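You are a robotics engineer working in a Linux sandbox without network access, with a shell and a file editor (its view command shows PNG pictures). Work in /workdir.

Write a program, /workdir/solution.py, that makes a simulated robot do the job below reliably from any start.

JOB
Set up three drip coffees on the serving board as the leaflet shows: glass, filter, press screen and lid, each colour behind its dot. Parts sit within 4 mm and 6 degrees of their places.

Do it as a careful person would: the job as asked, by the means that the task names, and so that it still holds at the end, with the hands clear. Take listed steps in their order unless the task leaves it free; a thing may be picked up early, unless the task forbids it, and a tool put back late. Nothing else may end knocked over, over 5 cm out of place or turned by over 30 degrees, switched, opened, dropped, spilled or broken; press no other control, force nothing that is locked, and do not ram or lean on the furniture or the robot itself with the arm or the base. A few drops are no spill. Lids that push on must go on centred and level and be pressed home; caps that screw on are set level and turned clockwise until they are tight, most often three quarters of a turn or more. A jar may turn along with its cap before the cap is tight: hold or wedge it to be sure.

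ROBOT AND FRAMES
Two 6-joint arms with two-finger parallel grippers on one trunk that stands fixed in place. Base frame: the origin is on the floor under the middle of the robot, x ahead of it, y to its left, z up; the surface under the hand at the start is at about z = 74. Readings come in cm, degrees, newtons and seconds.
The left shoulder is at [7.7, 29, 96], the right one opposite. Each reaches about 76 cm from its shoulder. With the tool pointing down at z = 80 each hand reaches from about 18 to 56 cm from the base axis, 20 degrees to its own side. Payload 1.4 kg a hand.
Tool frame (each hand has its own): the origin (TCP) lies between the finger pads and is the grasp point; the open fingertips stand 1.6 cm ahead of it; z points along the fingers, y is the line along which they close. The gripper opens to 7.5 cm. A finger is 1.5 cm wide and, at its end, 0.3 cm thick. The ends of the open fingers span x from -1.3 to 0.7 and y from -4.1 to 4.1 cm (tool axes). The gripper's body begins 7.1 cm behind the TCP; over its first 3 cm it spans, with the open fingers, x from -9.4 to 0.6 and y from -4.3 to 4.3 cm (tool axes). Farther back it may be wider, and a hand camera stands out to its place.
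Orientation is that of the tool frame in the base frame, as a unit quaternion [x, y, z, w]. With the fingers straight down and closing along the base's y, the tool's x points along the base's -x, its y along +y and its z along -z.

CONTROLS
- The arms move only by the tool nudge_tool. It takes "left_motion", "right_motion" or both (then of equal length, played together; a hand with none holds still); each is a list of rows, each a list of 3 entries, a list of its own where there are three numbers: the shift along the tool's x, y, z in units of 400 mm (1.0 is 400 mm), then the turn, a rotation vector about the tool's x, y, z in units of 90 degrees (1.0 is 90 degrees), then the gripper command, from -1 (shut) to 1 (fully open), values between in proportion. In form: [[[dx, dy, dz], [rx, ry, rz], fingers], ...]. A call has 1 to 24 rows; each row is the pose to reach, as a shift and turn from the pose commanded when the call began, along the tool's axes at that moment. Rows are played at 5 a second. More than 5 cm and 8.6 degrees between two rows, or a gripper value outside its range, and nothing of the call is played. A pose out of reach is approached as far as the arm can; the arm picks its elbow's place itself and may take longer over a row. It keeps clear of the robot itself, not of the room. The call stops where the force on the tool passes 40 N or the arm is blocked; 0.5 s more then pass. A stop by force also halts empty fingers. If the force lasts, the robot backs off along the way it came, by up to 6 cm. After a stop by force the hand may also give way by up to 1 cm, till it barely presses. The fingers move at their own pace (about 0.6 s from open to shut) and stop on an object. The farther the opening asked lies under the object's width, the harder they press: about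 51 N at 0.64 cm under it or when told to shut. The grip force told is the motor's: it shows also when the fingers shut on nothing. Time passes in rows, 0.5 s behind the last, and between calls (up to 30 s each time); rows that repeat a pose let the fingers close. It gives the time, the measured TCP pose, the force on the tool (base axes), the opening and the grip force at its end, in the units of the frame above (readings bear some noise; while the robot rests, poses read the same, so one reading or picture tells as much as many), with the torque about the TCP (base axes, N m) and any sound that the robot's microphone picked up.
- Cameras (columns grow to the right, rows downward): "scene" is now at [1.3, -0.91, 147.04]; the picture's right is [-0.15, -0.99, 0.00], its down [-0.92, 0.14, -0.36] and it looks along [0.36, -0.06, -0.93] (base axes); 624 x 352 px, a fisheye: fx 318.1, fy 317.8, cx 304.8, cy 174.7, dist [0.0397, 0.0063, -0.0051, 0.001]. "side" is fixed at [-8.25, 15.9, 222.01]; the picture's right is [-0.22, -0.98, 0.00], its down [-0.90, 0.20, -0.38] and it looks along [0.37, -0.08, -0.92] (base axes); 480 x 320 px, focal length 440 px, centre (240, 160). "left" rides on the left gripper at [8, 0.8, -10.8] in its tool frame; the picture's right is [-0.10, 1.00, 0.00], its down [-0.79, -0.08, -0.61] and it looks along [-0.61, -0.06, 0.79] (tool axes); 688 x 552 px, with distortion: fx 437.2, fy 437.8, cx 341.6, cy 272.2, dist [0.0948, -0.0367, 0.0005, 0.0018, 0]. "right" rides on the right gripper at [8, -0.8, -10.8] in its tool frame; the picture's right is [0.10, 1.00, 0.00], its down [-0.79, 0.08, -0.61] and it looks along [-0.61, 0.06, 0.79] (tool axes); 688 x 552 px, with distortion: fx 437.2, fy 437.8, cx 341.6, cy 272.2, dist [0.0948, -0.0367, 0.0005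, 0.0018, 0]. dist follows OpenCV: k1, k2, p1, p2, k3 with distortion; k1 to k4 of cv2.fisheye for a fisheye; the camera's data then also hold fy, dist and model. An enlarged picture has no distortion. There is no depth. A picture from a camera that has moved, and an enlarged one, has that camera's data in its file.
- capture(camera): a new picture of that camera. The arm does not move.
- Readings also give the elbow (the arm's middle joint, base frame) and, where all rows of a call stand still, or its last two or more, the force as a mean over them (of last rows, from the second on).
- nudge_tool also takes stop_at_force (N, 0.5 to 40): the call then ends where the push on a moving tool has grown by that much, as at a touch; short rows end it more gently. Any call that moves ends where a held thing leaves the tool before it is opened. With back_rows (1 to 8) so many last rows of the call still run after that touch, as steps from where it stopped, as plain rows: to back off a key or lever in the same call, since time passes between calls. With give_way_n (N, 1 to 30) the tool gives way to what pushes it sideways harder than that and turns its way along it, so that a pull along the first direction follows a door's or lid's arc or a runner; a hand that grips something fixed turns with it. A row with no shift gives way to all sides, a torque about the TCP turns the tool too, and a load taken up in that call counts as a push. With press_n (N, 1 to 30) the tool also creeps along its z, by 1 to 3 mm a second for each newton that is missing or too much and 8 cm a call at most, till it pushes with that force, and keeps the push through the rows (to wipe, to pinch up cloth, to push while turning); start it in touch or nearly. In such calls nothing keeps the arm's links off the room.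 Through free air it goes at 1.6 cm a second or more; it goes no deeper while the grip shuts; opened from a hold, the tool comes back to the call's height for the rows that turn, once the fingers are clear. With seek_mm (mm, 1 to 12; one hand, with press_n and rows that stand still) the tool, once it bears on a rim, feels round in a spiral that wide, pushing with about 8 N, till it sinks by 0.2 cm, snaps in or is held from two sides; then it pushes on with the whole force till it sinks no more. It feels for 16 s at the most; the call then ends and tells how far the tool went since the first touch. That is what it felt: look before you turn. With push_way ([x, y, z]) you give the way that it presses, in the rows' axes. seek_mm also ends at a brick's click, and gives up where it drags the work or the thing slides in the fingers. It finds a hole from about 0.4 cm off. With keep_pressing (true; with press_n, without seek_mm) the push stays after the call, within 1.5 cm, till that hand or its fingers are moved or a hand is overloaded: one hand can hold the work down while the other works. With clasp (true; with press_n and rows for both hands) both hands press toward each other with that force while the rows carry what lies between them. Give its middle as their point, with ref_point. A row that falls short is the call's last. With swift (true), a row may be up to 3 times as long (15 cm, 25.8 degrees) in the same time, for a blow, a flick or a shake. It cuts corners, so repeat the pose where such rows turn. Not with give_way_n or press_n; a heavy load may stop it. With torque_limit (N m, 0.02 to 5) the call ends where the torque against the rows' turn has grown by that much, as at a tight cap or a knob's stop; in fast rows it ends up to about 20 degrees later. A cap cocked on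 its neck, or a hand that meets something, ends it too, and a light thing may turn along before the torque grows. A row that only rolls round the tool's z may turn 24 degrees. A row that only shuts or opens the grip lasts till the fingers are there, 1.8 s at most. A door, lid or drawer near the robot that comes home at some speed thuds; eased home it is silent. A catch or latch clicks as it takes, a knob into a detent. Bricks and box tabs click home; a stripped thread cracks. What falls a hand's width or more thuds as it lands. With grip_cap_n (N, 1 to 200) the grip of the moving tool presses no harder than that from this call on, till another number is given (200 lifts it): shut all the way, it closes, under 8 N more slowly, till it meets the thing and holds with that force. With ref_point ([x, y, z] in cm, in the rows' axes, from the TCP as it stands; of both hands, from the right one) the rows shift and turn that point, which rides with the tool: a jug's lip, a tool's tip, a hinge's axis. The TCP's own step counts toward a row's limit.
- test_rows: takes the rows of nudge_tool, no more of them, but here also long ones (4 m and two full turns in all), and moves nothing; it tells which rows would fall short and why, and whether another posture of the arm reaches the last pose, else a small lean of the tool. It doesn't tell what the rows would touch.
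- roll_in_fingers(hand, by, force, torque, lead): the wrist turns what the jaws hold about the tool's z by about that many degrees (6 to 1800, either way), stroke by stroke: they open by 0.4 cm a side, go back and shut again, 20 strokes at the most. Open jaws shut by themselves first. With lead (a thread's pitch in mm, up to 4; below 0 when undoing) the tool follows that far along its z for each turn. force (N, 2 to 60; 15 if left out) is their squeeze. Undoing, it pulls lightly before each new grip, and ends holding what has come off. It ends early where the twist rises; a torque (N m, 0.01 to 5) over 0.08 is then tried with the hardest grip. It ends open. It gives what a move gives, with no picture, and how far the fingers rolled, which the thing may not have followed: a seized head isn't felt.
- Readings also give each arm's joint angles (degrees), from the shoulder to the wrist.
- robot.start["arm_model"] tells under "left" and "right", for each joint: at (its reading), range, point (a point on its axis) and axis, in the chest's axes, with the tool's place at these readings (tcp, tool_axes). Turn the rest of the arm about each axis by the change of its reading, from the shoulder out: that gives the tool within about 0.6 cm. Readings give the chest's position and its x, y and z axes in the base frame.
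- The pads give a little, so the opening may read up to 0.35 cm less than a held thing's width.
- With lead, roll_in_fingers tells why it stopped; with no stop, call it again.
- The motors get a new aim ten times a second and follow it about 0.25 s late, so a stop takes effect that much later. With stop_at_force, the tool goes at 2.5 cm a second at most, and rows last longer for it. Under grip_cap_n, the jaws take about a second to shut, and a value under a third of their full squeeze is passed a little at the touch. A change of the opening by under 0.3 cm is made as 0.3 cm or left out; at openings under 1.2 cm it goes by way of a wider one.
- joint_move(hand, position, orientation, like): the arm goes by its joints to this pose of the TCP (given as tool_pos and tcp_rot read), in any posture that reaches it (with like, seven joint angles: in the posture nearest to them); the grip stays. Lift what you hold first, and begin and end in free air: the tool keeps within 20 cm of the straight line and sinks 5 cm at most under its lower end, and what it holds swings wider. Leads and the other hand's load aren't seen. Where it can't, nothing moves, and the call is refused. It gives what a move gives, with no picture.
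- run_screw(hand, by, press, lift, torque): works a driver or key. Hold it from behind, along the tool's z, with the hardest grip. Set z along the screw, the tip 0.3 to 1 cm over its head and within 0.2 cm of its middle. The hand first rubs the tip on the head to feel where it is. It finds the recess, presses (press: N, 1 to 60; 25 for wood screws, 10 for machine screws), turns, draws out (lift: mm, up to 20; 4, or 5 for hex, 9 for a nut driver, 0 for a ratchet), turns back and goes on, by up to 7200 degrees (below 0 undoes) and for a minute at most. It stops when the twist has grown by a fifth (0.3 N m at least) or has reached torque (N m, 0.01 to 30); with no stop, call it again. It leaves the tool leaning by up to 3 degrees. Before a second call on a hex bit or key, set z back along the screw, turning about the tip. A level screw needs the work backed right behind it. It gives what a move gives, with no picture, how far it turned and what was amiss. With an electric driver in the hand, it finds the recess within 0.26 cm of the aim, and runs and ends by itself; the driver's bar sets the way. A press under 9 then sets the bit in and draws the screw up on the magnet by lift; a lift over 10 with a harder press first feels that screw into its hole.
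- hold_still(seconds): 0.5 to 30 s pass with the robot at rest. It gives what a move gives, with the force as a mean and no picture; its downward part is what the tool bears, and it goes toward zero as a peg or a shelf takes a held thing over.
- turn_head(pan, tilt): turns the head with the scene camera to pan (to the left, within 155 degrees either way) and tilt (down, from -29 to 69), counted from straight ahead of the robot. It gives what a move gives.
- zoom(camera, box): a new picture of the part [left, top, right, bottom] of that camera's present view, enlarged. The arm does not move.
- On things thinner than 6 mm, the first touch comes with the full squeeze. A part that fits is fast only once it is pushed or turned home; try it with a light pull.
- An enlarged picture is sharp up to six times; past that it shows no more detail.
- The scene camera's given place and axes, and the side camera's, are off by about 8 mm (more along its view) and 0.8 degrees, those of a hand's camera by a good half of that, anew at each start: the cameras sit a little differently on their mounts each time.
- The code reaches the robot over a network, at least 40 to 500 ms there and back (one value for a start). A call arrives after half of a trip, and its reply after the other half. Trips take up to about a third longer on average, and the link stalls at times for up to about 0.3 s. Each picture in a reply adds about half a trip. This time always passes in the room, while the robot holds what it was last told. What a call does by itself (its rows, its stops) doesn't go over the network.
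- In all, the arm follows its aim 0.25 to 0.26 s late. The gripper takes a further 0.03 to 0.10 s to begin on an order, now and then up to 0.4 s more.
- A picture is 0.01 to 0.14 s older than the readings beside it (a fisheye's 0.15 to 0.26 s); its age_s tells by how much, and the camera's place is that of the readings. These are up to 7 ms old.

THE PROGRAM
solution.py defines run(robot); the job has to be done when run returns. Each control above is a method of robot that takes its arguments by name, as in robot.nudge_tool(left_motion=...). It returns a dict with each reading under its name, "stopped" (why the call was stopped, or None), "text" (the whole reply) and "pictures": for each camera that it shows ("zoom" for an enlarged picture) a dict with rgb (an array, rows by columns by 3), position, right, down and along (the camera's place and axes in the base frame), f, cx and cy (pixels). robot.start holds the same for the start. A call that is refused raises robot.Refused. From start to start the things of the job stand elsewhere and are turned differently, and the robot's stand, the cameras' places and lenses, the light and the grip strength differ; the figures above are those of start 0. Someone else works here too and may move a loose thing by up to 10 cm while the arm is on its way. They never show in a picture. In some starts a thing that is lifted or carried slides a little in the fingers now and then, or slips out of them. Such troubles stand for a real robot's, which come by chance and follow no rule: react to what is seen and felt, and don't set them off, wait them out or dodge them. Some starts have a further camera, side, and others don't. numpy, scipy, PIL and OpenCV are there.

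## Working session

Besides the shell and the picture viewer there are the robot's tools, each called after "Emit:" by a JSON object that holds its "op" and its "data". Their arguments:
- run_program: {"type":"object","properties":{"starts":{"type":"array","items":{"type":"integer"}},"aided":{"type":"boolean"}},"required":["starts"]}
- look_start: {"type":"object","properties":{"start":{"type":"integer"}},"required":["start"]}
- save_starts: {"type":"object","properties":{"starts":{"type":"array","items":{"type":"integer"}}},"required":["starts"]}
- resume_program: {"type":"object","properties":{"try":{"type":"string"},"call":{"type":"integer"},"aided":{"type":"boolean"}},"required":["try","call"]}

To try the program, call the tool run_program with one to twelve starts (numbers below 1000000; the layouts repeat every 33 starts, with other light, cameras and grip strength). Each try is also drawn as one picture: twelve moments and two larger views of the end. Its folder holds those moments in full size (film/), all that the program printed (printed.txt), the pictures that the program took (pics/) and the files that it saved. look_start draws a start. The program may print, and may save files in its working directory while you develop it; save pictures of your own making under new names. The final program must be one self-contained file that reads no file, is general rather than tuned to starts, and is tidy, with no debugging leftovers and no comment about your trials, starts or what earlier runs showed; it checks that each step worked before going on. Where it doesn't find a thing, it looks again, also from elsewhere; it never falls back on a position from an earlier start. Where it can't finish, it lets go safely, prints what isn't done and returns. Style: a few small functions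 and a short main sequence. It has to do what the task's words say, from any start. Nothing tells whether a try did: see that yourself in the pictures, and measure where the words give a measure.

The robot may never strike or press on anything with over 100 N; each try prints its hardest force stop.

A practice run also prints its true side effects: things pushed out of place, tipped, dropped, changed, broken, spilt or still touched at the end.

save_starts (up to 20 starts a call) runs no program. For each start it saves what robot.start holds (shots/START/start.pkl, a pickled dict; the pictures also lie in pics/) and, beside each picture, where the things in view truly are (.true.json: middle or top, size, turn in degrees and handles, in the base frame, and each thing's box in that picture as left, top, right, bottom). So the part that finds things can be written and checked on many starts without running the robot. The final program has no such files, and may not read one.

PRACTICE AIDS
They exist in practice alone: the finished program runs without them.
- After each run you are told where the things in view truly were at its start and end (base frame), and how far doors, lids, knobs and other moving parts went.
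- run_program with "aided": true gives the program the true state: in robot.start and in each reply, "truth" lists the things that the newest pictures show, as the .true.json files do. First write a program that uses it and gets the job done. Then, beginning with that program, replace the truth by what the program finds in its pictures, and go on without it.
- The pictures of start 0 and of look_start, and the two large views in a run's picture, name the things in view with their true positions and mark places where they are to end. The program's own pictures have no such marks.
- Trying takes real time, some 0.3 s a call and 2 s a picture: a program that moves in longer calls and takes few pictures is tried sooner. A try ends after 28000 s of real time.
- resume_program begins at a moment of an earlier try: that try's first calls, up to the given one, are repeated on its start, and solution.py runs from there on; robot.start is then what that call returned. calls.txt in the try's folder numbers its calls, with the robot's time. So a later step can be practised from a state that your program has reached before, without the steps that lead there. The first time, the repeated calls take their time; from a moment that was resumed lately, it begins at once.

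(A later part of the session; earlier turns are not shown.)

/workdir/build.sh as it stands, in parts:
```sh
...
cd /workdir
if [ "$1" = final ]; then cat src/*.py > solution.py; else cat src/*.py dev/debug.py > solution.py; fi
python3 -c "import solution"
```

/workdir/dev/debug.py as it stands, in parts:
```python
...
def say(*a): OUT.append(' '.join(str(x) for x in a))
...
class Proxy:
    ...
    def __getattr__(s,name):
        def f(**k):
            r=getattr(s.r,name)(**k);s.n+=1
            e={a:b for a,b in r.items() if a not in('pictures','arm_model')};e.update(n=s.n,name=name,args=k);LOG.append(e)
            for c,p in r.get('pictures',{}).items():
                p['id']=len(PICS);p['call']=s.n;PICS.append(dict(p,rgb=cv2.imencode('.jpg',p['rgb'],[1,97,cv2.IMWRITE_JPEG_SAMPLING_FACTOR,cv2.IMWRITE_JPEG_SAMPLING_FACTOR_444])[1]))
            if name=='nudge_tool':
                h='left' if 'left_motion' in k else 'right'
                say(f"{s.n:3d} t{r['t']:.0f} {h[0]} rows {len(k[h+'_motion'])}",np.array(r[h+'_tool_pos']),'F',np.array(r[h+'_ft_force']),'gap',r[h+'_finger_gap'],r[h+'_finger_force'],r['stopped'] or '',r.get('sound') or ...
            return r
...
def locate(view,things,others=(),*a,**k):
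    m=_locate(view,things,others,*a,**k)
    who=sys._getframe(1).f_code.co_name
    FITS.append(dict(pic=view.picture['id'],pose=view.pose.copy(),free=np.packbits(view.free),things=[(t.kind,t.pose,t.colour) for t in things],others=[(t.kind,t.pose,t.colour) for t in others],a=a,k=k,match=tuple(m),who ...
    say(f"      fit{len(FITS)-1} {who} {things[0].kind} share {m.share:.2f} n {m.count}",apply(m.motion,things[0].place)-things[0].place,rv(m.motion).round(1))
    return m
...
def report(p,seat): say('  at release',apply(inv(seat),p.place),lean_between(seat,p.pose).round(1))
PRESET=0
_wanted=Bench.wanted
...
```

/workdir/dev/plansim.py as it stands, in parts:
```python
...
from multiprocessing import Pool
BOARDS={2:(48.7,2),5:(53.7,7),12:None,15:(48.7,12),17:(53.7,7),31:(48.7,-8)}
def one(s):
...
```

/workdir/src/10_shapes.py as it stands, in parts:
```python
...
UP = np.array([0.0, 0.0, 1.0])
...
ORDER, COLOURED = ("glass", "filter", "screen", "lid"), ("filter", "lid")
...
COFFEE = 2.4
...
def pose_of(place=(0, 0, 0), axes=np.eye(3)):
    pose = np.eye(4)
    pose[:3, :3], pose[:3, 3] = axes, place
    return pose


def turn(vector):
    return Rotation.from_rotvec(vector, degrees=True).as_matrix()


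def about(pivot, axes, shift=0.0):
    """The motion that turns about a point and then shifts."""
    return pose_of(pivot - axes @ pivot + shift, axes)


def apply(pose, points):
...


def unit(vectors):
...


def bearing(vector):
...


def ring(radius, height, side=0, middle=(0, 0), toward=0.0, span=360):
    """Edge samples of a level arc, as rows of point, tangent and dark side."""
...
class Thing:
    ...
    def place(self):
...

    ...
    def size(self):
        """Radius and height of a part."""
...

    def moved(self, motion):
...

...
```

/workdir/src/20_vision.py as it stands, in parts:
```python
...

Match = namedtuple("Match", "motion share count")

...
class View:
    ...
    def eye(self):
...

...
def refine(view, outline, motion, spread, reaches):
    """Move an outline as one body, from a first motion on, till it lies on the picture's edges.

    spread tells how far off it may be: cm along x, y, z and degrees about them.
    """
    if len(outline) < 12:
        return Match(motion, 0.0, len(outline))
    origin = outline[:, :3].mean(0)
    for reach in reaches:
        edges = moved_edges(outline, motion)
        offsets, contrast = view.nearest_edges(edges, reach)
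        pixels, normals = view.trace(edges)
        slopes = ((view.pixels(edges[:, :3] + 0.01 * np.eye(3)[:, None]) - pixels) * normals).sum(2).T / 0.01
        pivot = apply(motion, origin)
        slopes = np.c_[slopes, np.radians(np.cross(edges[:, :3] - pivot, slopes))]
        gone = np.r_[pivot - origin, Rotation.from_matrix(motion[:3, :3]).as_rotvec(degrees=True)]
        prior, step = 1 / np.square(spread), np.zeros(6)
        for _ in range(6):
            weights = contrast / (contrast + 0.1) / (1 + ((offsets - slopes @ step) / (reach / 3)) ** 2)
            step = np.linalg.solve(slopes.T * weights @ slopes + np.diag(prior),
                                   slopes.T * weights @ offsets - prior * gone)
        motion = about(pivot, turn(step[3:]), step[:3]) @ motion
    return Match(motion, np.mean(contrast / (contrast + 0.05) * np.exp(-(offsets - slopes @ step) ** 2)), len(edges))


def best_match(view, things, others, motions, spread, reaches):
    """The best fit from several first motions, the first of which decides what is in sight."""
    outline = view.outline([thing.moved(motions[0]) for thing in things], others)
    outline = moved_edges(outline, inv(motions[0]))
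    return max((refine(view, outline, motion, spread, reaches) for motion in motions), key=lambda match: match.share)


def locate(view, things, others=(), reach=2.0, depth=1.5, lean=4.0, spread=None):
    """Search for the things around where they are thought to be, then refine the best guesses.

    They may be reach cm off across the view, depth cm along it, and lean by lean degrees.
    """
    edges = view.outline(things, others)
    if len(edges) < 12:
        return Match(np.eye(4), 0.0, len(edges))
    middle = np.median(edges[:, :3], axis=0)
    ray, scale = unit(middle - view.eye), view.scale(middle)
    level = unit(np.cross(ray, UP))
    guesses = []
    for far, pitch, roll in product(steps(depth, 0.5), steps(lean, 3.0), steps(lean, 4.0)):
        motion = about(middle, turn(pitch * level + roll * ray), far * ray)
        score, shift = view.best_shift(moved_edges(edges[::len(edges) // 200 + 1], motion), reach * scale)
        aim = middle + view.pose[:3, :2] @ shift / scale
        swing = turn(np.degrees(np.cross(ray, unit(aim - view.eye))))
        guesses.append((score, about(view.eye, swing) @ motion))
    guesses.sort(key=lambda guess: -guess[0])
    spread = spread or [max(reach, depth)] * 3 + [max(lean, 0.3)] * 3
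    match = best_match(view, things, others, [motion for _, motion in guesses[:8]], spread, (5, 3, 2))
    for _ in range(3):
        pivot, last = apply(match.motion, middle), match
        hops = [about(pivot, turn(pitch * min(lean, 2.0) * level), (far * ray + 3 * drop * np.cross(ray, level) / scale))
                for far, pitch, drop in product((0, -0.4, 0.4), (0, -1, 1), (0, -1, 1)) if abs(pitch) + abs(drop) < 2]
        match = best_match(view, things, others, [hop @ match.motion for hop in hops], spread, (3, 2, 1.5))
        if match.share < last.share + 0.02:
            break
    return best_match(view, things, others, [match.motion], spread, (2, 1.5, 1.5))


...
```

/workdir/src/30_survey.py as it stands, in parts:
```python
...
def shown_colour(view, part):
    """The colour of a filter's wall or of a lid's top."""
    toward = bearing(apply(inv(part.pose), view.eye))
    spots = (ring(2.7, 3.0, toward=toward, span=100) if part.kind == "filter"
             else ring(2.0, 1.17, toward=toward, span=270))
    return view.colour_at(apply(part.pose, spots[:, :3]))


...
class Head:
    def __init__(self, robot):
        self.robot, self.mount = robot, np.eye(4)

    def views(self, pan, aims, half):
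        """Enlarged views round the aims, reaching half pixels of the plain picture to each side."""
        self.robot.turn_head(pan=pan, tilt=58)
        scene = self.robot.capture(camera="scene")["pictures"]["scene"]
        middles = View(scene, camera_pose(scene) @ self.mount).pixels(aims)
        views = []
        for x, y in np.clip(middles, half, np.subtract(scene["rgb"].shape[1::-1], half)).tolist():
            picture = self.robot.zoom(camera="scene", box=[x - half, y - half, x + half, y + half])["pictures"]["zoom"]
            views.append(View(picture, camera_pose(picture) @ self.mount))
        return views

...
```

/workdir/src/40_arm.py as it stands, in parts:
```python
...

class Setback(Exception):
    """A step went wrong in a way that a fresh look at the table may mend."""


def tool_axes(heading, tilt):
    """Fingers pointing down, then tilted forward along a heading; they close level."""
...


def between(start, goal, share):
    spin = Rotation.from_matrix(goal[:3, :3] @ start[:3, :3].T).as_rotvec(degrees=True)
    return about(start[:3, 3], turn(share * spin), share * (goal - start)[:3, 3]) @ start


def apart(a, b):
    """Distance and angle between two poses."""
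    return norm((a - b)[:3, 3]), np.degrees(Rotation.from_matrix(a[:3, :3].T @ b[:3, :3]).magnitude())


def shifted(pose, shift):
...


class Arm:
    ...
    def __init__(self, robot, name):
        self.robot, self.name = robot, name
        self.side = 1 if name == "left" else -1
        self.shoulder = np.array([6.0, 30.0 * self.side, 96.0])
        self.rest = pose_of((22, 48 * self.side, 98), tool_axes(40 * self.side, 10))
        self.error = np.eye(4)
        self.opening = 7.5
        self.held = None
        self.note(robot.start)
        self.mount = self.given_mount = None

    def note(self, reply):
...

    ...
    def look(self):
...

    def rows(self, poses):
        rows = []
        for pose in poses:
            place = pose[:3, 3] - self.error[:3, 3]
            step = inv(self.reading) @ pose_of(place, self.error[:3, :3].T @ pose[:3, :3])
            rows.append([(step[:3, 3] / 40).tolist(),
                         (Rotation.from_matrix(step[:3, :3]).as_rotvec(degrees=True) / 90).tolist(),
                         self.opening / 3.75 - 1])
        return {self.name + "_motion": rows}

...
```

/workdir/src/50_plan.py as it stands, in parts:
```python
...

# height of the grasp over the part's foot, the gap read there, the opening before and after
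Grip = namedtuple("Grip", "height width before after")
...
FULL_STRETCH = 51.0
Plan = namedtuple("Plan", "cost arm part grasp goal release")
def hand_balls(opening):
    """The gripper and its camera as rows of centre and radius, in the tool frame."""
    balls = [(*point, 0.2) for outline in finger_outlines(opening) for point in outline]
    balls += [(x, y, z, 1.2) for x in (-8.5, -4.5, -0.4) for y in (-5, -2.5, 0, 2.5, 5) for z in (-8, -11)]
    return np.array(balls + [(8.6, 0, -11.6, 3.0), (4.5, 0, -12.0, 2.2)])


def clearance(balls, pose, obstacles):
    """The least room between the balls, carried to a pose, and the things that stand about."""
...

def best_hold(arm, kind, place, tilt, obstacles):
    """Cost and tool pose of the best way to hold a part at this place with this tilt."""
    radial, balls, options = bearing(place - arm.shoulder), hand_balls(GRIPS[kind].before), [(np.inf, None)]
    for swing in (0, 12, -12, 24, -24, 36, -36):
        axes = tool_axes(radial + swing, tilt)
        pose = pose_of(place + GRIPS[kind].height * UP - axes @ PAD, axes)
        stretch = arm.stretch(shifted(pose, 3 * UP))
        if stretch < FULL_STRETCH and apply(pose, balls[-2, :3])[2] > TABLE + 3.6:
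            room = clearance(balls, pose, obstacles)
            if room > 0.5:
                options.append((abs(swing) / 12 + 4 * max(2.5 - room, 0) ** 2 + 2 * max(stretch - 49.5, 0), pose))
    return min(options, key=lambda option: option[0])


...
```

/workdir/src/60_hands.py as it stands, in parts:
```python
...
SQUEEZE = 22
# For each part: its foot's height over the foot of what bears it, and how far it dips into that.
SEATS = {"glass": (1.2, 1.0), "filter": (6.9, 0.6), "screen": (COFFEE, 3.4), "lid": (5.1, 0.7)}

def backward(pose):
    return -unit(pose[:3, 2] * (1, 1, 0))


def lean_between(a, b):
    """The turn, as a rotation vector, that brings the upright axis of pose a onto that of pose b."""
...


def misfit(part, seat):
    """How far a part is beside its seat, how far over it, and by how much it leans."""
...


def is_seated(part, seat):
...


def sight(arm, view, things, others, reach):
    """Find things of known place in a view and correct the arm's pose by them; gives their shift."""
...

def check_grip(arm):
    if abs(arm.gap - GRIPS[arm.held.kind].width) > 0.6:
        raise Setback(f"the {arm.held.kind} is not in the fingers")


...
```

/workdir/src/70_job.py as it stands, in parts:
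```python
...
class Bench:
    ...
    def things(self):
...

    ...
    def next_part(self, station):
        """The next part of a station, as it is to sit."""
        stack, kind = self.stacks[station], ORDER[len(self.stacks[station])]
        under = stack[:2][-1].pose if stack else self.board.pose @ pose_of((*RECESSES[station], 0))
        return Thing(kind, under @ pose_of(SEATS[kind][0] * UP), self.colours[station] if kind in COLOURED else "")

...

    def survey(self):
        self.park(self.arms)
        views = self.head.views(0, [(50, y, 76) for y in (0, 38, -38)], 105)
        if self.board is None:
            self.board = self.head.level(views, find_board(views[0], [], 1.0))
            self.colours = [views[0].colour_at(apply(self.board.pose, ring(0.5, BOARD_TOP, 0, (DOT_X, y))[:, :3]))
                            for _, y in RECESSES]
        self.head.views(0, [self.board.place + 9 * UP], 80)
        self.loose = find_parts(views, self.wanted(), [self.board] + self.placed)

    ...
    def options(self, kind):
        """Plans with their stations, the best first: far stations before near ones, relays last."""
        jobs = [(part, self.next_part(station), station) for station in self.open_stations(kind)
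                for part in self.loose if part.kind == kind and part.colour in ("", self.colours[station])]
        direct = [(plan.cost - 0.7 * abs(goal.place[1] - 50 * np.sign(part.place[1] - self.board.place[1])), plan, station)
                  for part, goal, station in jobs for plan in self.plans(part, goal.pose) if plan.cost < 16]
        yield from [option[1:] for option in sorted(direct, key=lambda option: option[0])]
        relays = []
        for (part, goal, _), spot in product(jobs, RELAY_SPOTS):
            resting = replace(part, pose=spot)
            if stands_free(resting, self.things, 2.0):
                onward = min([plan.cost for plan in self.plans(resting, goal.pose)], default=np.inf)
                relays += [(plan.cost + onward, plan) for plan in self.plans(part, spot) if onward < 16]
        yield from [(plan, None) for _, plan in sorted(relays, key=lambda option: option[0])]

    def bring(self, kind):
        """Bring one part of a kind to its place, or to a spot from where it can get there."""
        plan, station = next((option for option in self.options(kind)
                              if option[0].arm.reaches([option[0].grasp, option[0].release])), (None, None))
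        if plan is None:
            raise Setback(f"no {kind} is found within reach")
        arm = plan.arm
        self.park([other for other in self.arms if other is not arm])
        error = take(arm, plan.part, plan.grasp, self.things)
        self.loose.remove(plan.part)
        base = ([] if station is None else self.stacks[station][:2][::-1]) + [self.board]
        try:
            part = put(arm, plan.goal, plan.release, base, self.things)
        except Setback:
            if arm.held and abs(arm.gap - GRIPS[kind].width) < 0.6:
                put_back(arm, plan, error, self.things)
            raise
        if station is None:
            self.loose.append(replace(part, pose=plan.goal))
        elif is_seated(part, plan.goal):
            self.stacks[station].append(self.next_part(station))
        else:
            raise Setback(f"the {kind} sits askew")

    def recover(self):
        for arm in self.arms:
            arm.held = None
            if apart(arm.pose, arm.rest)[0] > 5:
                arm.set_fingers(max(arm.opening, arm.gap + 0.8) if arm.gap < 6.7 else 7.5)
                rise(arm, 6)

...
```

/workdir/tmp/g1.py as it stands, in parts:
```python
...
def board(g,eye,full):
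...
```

View /workdir/tmp/m.png

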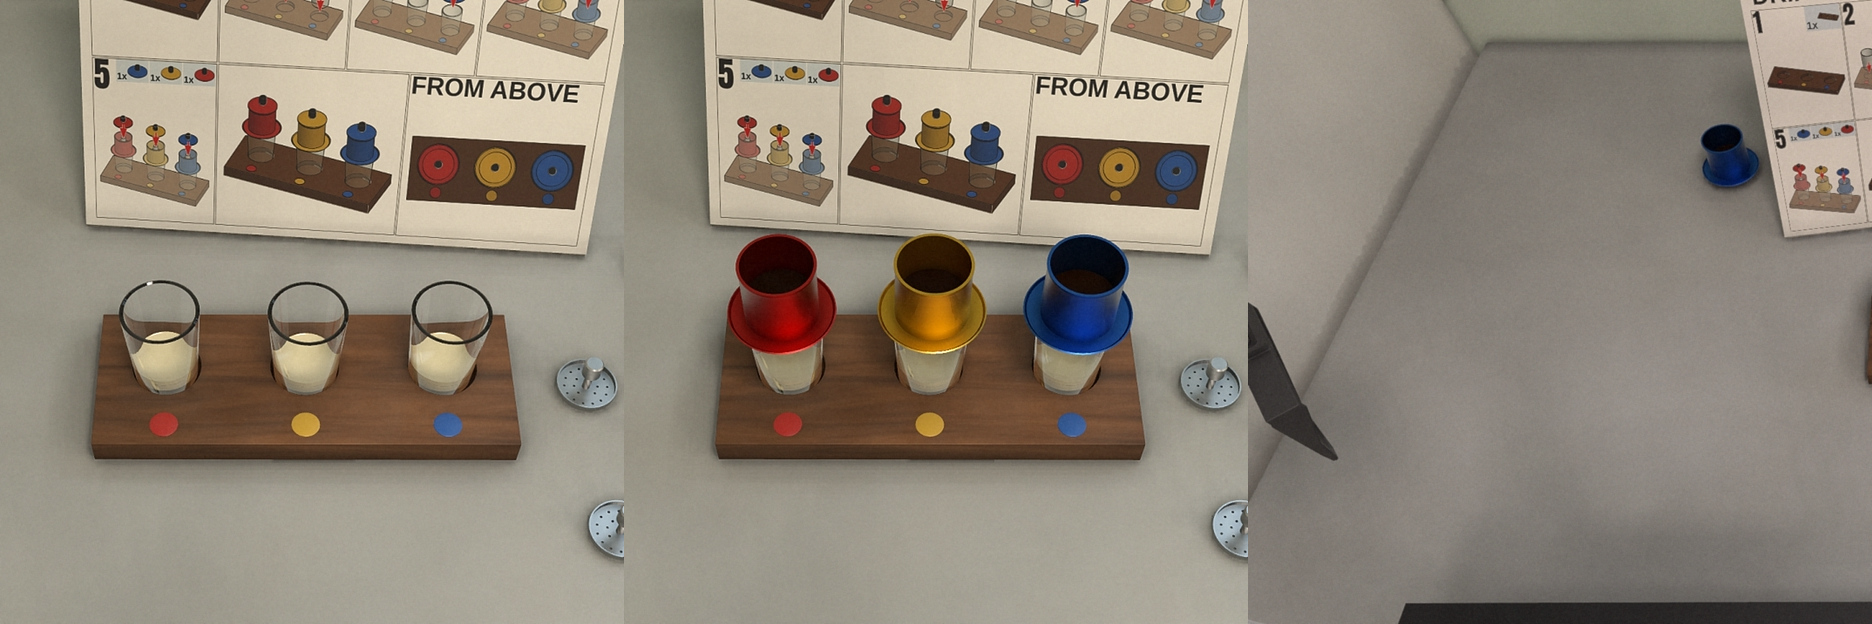

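```bash
cd /workdir && python3 - <<'E'
s=open('src/20_vision.py').read()
s=s.replace('Match = namedtuple("Match", "motion share count")','# share of the outline that lies on edges; merit is that less a toll for an unlikely motion\nMatch = namedtuple("Match", "motion share merit")')
s=s.replace("return Match(motion, 0.0, len(outline))","return Match(motion, 0.0, 0.0)").replace("return Match(np.eye(4), 0.0, len(edges))","return Match(np.eye(4), 0.0, 0.0)")
s=s.replace('''    return Match(motion, np.mean(contrast / (contrast + 0.05) * np.exp(-(offsets - slopes @ step) ** 2)), len(edges))
''','''    share = np.mean(contrast / (contrast + 0.05) * np.exp(-(offsets - slopes @ step) ** 2))
    return Match(motion, share, share - 0.015 * prior @ (gone + step) ** 2)
''').replace("key=lambda match: match.share)","key=lambda match: match.merit)").replace("if match.share < last.share + 0.02:","if match.merit < last.merit + 0.02:")
s=s.replace('''    spread = spread or [max(reach, depth)] * 3 + [max(lean, 0.3)] * 3
''','''    spread = spread or [max(reach, depth)] * 3 + [lean, lean, lean if things[-1].kind == "board" else 0.2]
''')
s=s.replace('''        guesses.append((score, about(view.eye, swing) @ motion))
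''','''        motion = about(view.eye, swing) @ motion
        guesses.append((score, motion))
''').replace('''        motion = about(view.eye, swing) @ motion
        guesses.append((score, motion))
''','''        guesses.append((score, about(view.eye, swing) @ motion))
''')
open('src/20_vision.py','w').write(s)

s=open('src/40_arm.py').read()
a=s.index('    def rows(self');
s=s[:a]+'''    def as_read(self, pose):
        return pose_of(pose[:3, 3] - self.error[:3, 3], self.error[:3, :3].T @ pose[:3, :3])

    def stretch(self, pose):
        """Distance from the shoulder to the wrist's first joint."""
        pose = self.as_read(pose)
        wrist = apply(pose, (-4.4, 0, -16.67))
        out = unit((wrist - self.shoulder) * (1, 1, 0))
        along = unit(out * (pose[:3, 2] @ out) + UP * pose[2, 2])
        return norm(wrist - 7.38 * along - self.shoulder - 2 * out)

    def within_reach(self, pose):
        """The pose, drawn toward the shoulder as far as the arm's length asks."""
        for _ in range(3):
            excess = max(self.stretch(pose) - FULL_STRETCH, 0)
            pose = shifted(pose, excess * unit((self.shoulder - pose[:3, 3]) * (1, 1, 0)))
        return pose

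    def rows(self, poses):
        moves = [inv(self.reading) @ self.as_read(self.within_reach(pose)) for pose in poses]
        return {self.name + "_motion": [[(move[:3, 3] / 40).tolist(), (spin_of(move) / 90).tolist(),
                                         self.opening / 3.75 - 1] for move in moves]}

    def reaches(self, poses):
        return "fall short" not in self.robot.test_rows(**self.rows(poses))["text"]

    def move(self, *goals, pace=4.0):
        """Go along straight lines through the goals, at pace cm a row, easing out at the end."""
        poses = [self.pose]
        for goal in goals:
            start = poses[-1]
            distance, angle = apart(start, goal)
            count = int(max(distance / pace, angle / 7)) + 1
            poses += [between(start, goal, (k + 1) / count) for k in range(count)]
        poses[-1:] = [between(poses[-2], poses[-1], 0.7), poses[-1]]
        for first in range(1, len(poses), 24):
            part = poses[first:first + 24]
            reply = self.robot.nudge_tool(**self.rows(part))
            self.note(reply)
            if reply["stopped"] or apart(self.pose, self.within_reach(part[-1]))[0] > 0.9 and first + 24 < len(poses):
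                raise Setback(f"the {self.name} arm did not get there ({reply['stopped'] or 'out of reach'})")

    def settle(self, *goals):
        """Move slowly, and make up for what the joints' friction left undone."""
        self.move(*goals, pace=1.5)
        for _ in range(2):
            if apart(self.pose, goals[-1])[0] > 0.16:
                self.move(goals[-1])

    def set_fingers(self, opening, **options):
        self.opening = opening
        self.note(self.robot.nudge_tool(**self.rows([self.pose] * 5), **options))
'''
s=s.replace('''    spin = Rotation.from_matrix(goal[:3, :3] @ start[:3, :3].T).as_rotvec(degrees=True)
    return about(start[:3, 3], turn(share * spin), share * (goal - start)[:3, 3]) @ start
''','''    return about(start[:3, 3], turn(share * spin_of(goal @ inv(start))), share * (goal - start)[:3, 3]) @ start
''').replace("np.degrees(Rotation.from_matrix(a[:3, :3].T @ b[:3, :3]).magnitude())","norm(spin_of(inv(a) @ b))")
s=s.replace('''class Setback(''','''FULL_STRETCH = 51.35


class Setback(''').replace("        self.held = None\n","        self.held = self.source = None\n")
open('src/40_arm.py','w').write(s)
s=open('src/10_shapes.py').read()
s=s.replace('''def about(''','''def spin_of(pose):
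    return Rotation.from_matrix(pose[:3, :3]).as_rotvec(degrees=True)


def about(''')
open('src/10_shapes.py','w').write(s)
s=open('src/20_vision.py').read()
s=s.replace("Rotation.from_matrix(motion[:3, :3]).as_rotvec(degrees=True)","spin_of(motion)")
open('src/20_vision.py','w').write(s)

s=open('src/50_plan.py').read()
a=s.index('def best_hold(')
s=s[:a]+'''def best_hold(arm, kind, middle, tilt, lift, obstacles):
    """Cost and tool pose of the best way to have the pads at a point, with reach left to lift."""
    radial, balls, options = bearing(middle - arm.shoulder), hand_balls(GRIPS[kind].before), [(np.inf, None)]
    for swing in (0, 12, -12, 24, -24, 36, -36):
        axes = tool_axes(radial + swing, tilt)
        pose = pose_of(middle - axes @ PAD, axes)
        stretch = arm.stretch(shifted(pose, lift * UP))
        room = clearance(balls, pose, obstacles) if stretch < FULL_STRETCH else 0
        if room > 0.3:
            options.append((abs(swing) / 12 + 4 * max(2.5 - room, 0) ** 2 + 1.5 * max(stretch - 48.5, 0) ** 2, pose))
    return min(options, key=lambda option: option[0])


def plans_for(arm, part, goal, things):
    """The ways in which an arm can bring a part to a goal; upright at both ends, it keeps one tilt."""
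    others = [thing for thing in things if thing.kind == "board"
              or min(norm((thing.place - place)[:2]) for place in (part.place, goal[:3, 3])) > 2]
    grip = GRIPS[part.kind]
    for tilt in range(15, 67, 3):
        camera_drop = (tool_axes(0, tilt) @ (PAD - CAMERA))[2]
        height = max(grip.height, camera_drop + 2.2)
        if height > grip.highest:
            return
        taking, grasp = best_hold(arm, part.kind, part.place + height * UP, tilt, 0.5, others)
        if grasp is not None:
            giving, release = best_hold(arm, part.kind, goal[:3, 3] + height * UP, tilt, grip.dip + 1.5, others)
            if release is not None:
                yield Plan(taking + giving + ((tilt - 27) / 8) ** 2, arm, part, grasp, goal, release)


def route(arm, goal, obstacles, lowest=0.0):
    """Waypoints to a goal that keep off the shoulder and rise over what stands in the way."""
    balls, start = hand_balls(max(arm.gap, arm.opening)), arm.pose
    if arm.held:
        rim = ring(arm.held.size[0] - 0.2, 0.2)[::8, :3]
        balls = np.vstack([balls, np.c_[apply(arm.held.pose, rim), np.full(len(rim), 0.2)]])
    count = int(max(apart(start, goal)[0] / 2.5, apart(start, goal)[1] / 6)) + 2
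    nearest = min(33, *(norm((pose[:3, 3] - arm.shoulder)[:2]) for pose in (start, goal)))
    path, heights = [], []
    for share in np.linspace(0, 1, count):
        pose = between(start, goal, share)
        out = (pose[:3, 3] - arm.shoulder) * (1, 1, 0)
        path.append(shifted(pose, unit(out) * max(nearest - norm(out), 0) - pose[2, 3] * UP))
        height = max(pose[2, 3], lowest)
        while height < 104 and clearance(balls, arm.within_reach(shifted(path[-1], height * UP)), obstacles) < 2.2:
            height += 0.7
        heights.append(height)
    slopes = 2.0 * np.maximum(abs(np.arange(count)[:, None] - np.arange(count)) - 1, 0)
    return [shifted(pose, height * UP) for pose, height in zip(path, (heights - slopes).max(1))] + [goal]
'''
a=s.index('# height of the grasp');b=s.index('Plan = ')
s=s[:a]+'''# Heights of the grasp over the part's foot, the gap read there, the openings before and after,
# the foot's height over the foot of what bears the part, and how far the part dips into that.
Grip = namedtuple("Grip", "height highest width before after seat dip")
GRIPS = {"glass": Grip(5.0, 6.5, 5.5, 7.5, 7.5, 1.2, 1.0),
         "filter": Grip(2.9, 5.2, 5.4, 7.5, 7.5, 6.9, 0.6),
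         "screen": Grip(2.85, 2.9, 1.3, 4.5, 2.1, COFFEE, 3.4),
         "lid": Grip(2.5, 2.8, 1.4, 4.5, 4.5, 5.1, 0.7)}
PAD, CAMERA = np.array([-0.15, 0.0, 0.9]), np.array([8.7, 0.0, -11.7])
'''+s[b:]
s=s.replace("[(8.6, 0, -11.6, 3.0), (4.5, 0, -12.0, 2.2)]","[(*CAMERA, 2.6), (4.5, 0, -12.0, 2.2)]")
open('src/50_plan.py','w').write(s)

s=open('src/60_hands.py').read()
a=s.index('# For each part: its foot');b=s.index('\n\ndef backward')
s=s[:a]+s[b:]
a=s.index('def check_grip')
s=s[:a]+'''def holds(arm):
    return arm.held is not None and abs(arm.gap - GRIPS[arm.held.kind].width) < 0.6


def watch_hold(arm, others=()):
    """Take a picture and measure in it how the held part lies in the fingers."""
    if not holds(arm):
        raise Setback(f"the {arm.held.kind} is not in the fingers")
    view = arm.look()
    pose, view.pose = view.pose, arm.mount
    others = [thing.moved(inv(arm.pose)) for thing in others]
    match = locate(view, [arm.held], others, 1.0, 0.5, 6.0, spread=[0.5, 0.1, 0.5, 1.5, 6.0, 1.5])
    if match.share > 0.3:
        arm.held = arm.held.moved(match.motion)
    view.pose = pose
    return view


def rise(arm, height):
    arm.move(shifted(arm.pose, height * UP), pace=1.5)


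def take(arm, part, grasp, things):
    """Grasp a part and lift it."""
    usual_error = arm.error
    above = (part.place[2] + part.size[1] + 1.8 - grasp[2, 3]) * UP
    arm.opening = GRIPS[part.kind].before
    arm.move(*route(arm, shifted(grasp, above + 2.5 * UP + 3 * backward(grasp)), things))
    view = arm.look()
    if sight(arm, view, [part], things, 3.5) > 2.5 or part.colour and shown_colour(view, part) != part.colour:
        raise Setback(f"the {part.kind} has been moved")
    arm.move(shifted(grasp, above), shifted(grasp, 0.6 * UP), pace=1.5)
    sight(arm, arm.look(), [part], things, 0.6)
    arm.settle(grasp)
    if apart(arm.pose, grasp)[0] > 0.6:
        raise Setback(f"the fingers did not get round the {part.kind}")
    arm.set_fingers(0, grip_cap_n=SQUEEZE)
    held = part.moved(inv(arm.pose))
    arm.held, arm.source = held.moved(pose_of((0, -held.place[1], 0))), (part.pose, grasp, arm.error)
    if not holds(arm):
        raise Setback(f"the fingers missed the {part.kind}")
    rise(arm, 3)
    arm.error = usual_error


def carrying_pose(arm, release, seat, height):
    """The tool pose, near the planned one, that has the held part square over its seat."""
    part = arm.held.moved(release)
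    return about(part.place, turn(lean_between(part.pose, seat)), apply(seat, height * UP) - part.place) @ release


def lower_into(arm, seat, release, base, things):
    """Line the held part up with its seat by the things of base, lower it, and tell if it got there."""
    dip, reach = GRIPS[arm.held.kind].dip, 3.5
    for _ in range(5):
        sight(arm, watch_hold(arm), base, things, reach)
        goal, reach = carrying_pose(arm, release, seat, dip + 1.0), 0.6
        distance, angle = apart(arm.pose, goal)
        if distance < 0.4 and angle < 2:
            break
        arm.move(goal, pace=1.5)
    else:
        raise Setback(f"the {arm.held.kind} cannot be lined up")
    arm.settle(carrying_pose(arm, release, seat, dip + 0.3))
    arm.move(carrying_pose(arm, release, seat, 0), pace=0.6)
    sight(arm, watch_hold(arm, base), base, things, 0.5)
    report(arm.held.moved(arm.pose), seat)
    return is_seated(arm.held.moved(arm.pose), seat)


def let_go(arm):
    """Open the fingers and draw them clear; gives the part as it was left."""
    part, arm.held = arm.held.moved(arm.pose), None
    arm.set_fingers(GRIPS[part.kind].after)
    straight = shifted(arm.pose, 4.5 * UP)
    arm.move(straight, shifted(straight, 4 * backward(straight)), pace=1.5)
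    return part


def put(arm, seat, release, base, things):
    """Set the held part into its seat; gives the part as the hand camera then sees it."""
    hover = GRIPS[arm.held.kind].dip + 3.5
    arm.move(*route(arm, shifted(carrying_pose(arm, release, seat, hover), 2 * backward(release)), things))
    for _ in range(3):
        if lower_into(arm, seat, release, base, things):
            break
        rise(arm, hover - 1)
    else:
        raise Setback(f"the {arm.held.kind} does not go into its place")
    part = let_go(arm)
    view = arm.look()
    sight(arm, view, base, things + [part], 1.0)
    return part.moved(locate(view, [part], things, 0.6, 0.5, 3.0).motion)


def put_back(arm, things):
    """Return the held part to where it was taken from."""
    rise(arm, 4)
    usual_error, (place, grasp, arm.error) = arm.error, arm.source
    arm.move(*route(arm, carrying_pose(arm, grasp, place, 4), things))
    watch_hold(arm)
    arm.move(*[carrying_pose(arm, grasp, place, height) for height in (2, 0.1)], pace=0.8)
    let_go(arm)
    arm.error = usual_error
'''
open('src/60_hands.py','w').write(s)

s=open('src/70_job.py').read()
s=s.replace("SEATS[kind][0]","GRIPS[kind].seat")
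a=s.index('        error = take(');b=s.index('        if station is None:')
s=s[:a]+'''        take(arm, plan.part, plan.grasp, self.things)
        self.loose.remove(plan.part)
        base = ([] if station is None else self.stacks[station][:2][::-1]) + [self.board]
        part = put(arm, plan.goal, plan.release, base, self.things)
'''+s[b:]
s=s.replace('''        for arm in self.arms:
            arm.held = None
''','''        for arm in self.arms:
            if holds(arm):
                put_back(arm, self.things)
            arm.held = None
''')
s=s.replace('''        self.head.views(0, [self.board.place + 9 * UP], 80)
''','''        for station in range(3):
            self.read_stack(views[0], station)
''').replace('''    def survey(self):''','''    def sees(self, view, part):
        others = [other for other in self.placed if other is not part]
        match = locate(view, [part], others, 0.8, 0.0, 3.0, spread=[0.4, 0.4, 0.15, 4.0, 4.0, 0.2])
        seen = part.moved(match.motion)
        probe(view, part, seen, match)
        return seen if match.share > 0.45 and (not part.colour or shown_colour(view, seen) == part.colour) else None

    def read_stack(self, view, station):
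        stack = self.stacks[station]
        if stack:
            self.sees(view, stack[-1])
        if len(stack) < len(ORDER):
            seen = self.sees(view, self.next_part(station))

    def survey(self):''')
open('src/70_job.py','w').write(s)
s=open('src/30_survey.py').read()
s=s.replace("span=270","span=200").replace('''        self.robot, self.mount = robot, np.eye(4)
''','''        self.robot, self.mount, self.pan, self.scene = robot, np.eye(4), None, None
''').replace('''        self.robot.turn_head(pan=pan, tilt=58)
        scene = self.robot.capture(camera="scene")["pictures"]["scene"]
''','''        if pan != self.pan:
            self.robot.turn_head(pan=pan, tilt=58)
            self.pan, self.scene = pan, self.robot.capture(camera="scene")["pictures"]["scene"]
        scene = self.scene
''')
open('src/30_survey.py','w').write(s)
s=open('dev/debug.py').read()
s=s.replace("n {m.count}","m {m.merit:.2f}").replace("PRESET=0","""def probe(view,part,seen,m): say('  probe',part.kind,part.colour,'%.2f'%m.share,np.array(misfit(seen,part.pose)),shown_colour(view,seen) if part.colour else '')
PRESET=0""").replace("r['stopped'] or '',","r['stopped'] or '','SHORT' if 'out of reach' in r['text'] else '',")
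open('dev/debug.py','w').write(s)
s=open('dev/plansim.py').read()
s=s.replace("5:(53.7,7)","5:(53.7,7),30:(53.7,-3)")
open('dev/plansim.py','w').write(s)
E
grep -n "cost < 16\|onward < 16" src/70_job.py; sed -i 's/plan.cost < 16\]/plan.cost < 13]/; s/if onward < 16/if onward < 13/' src/70_job.py
OMP_NUM_THREADS=1 python3 dev/bench.py 8 9 runs/010_start30 runs/010_start5; OMP_NUM_THREADS=1 python3 dev/plansim.py | grep -E "R:|NONE|\([0-9][0-9]\)"
```

```text
75:                  for part, goal, station in jobs for plan in self.plans(part, goal.pose) if plan.cost < 16]
82:                relays += [(plan.cost + onward, plan) for plan in self.plans(part, spot) if onward < 16]
runs/010_start30 79 glass 0.65 [0.65 0.   0.  ] [0.9 0.  0. ] [0.67 0.65 0.65]
runs/010_start30 100 glass 0.64 [0.58 0.93 0.34] [1.6 0.3 0.3] [0.56 0.67 0.67]
runs/010_start30 126 glass 0.50 [0.28 0.24 0.11] [1.7 0.5 1.2] [0.49 0.51 0.44]
runs/010_start5 32 board 0.53 [0.   0.   0.23] [0.  0.  1.1] [0.52 0.5  0.45]
runs/010_start5 38 board 0.59 [0.41 0.19 0.  ] [2.3 2.5 0.1] [0.44 0.44 0.62]
165 bad 0.030303030303030304 med [0.   0.01 0.65 0.43]
 5 [54.  7.] | r2:27(0) l1:27(0) l0:30(0) | l2:36(1) l1:27(0) l0:54(13) | l0:36(3) l1:42(4) r2:33(1) | r1:42(4) r2:30(0) rR:36(1) l0:27(0)  t4
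 8 [49.  2.] | r2:27(0) l1:27(0) l0:27(0) | l1:27(0) l2:48(12) l0:27(0) | l0:33(1) r1:30(0) r2:27(0) | r0:42(4) r1:30(0) r2:27(0)  t4
15 [49. 12.] | l2:27(0) l1:27(0) l0:27(0) | l2:27(0) l1:27(0) l0:27(0) | l0:27(0) r1:42(4) r2:30(0) | r1:42(5) r2:27(0) rR:27(0) l0:27(0)  t5
17 [54.  7.] | r2:27(0) l1:27(0) l0:27(0) | l2:36(1) l1:48(8) l0:45(5) | l0:27(0) l1:36(3) r2:30(0) | r1:42(4) r2:36(2) rR:30(0) l0:27(0)  t5
31 [49. -8.] | r2:27(0) l1:30(0) l0:27(0) | l1:33(1) l0:27(0) lR:27(0) r2:27(0) | r0:30(0) r1:27(0) r2:27(0) | r1:27(0) r0:48(8) r2:27(0)  t6
```

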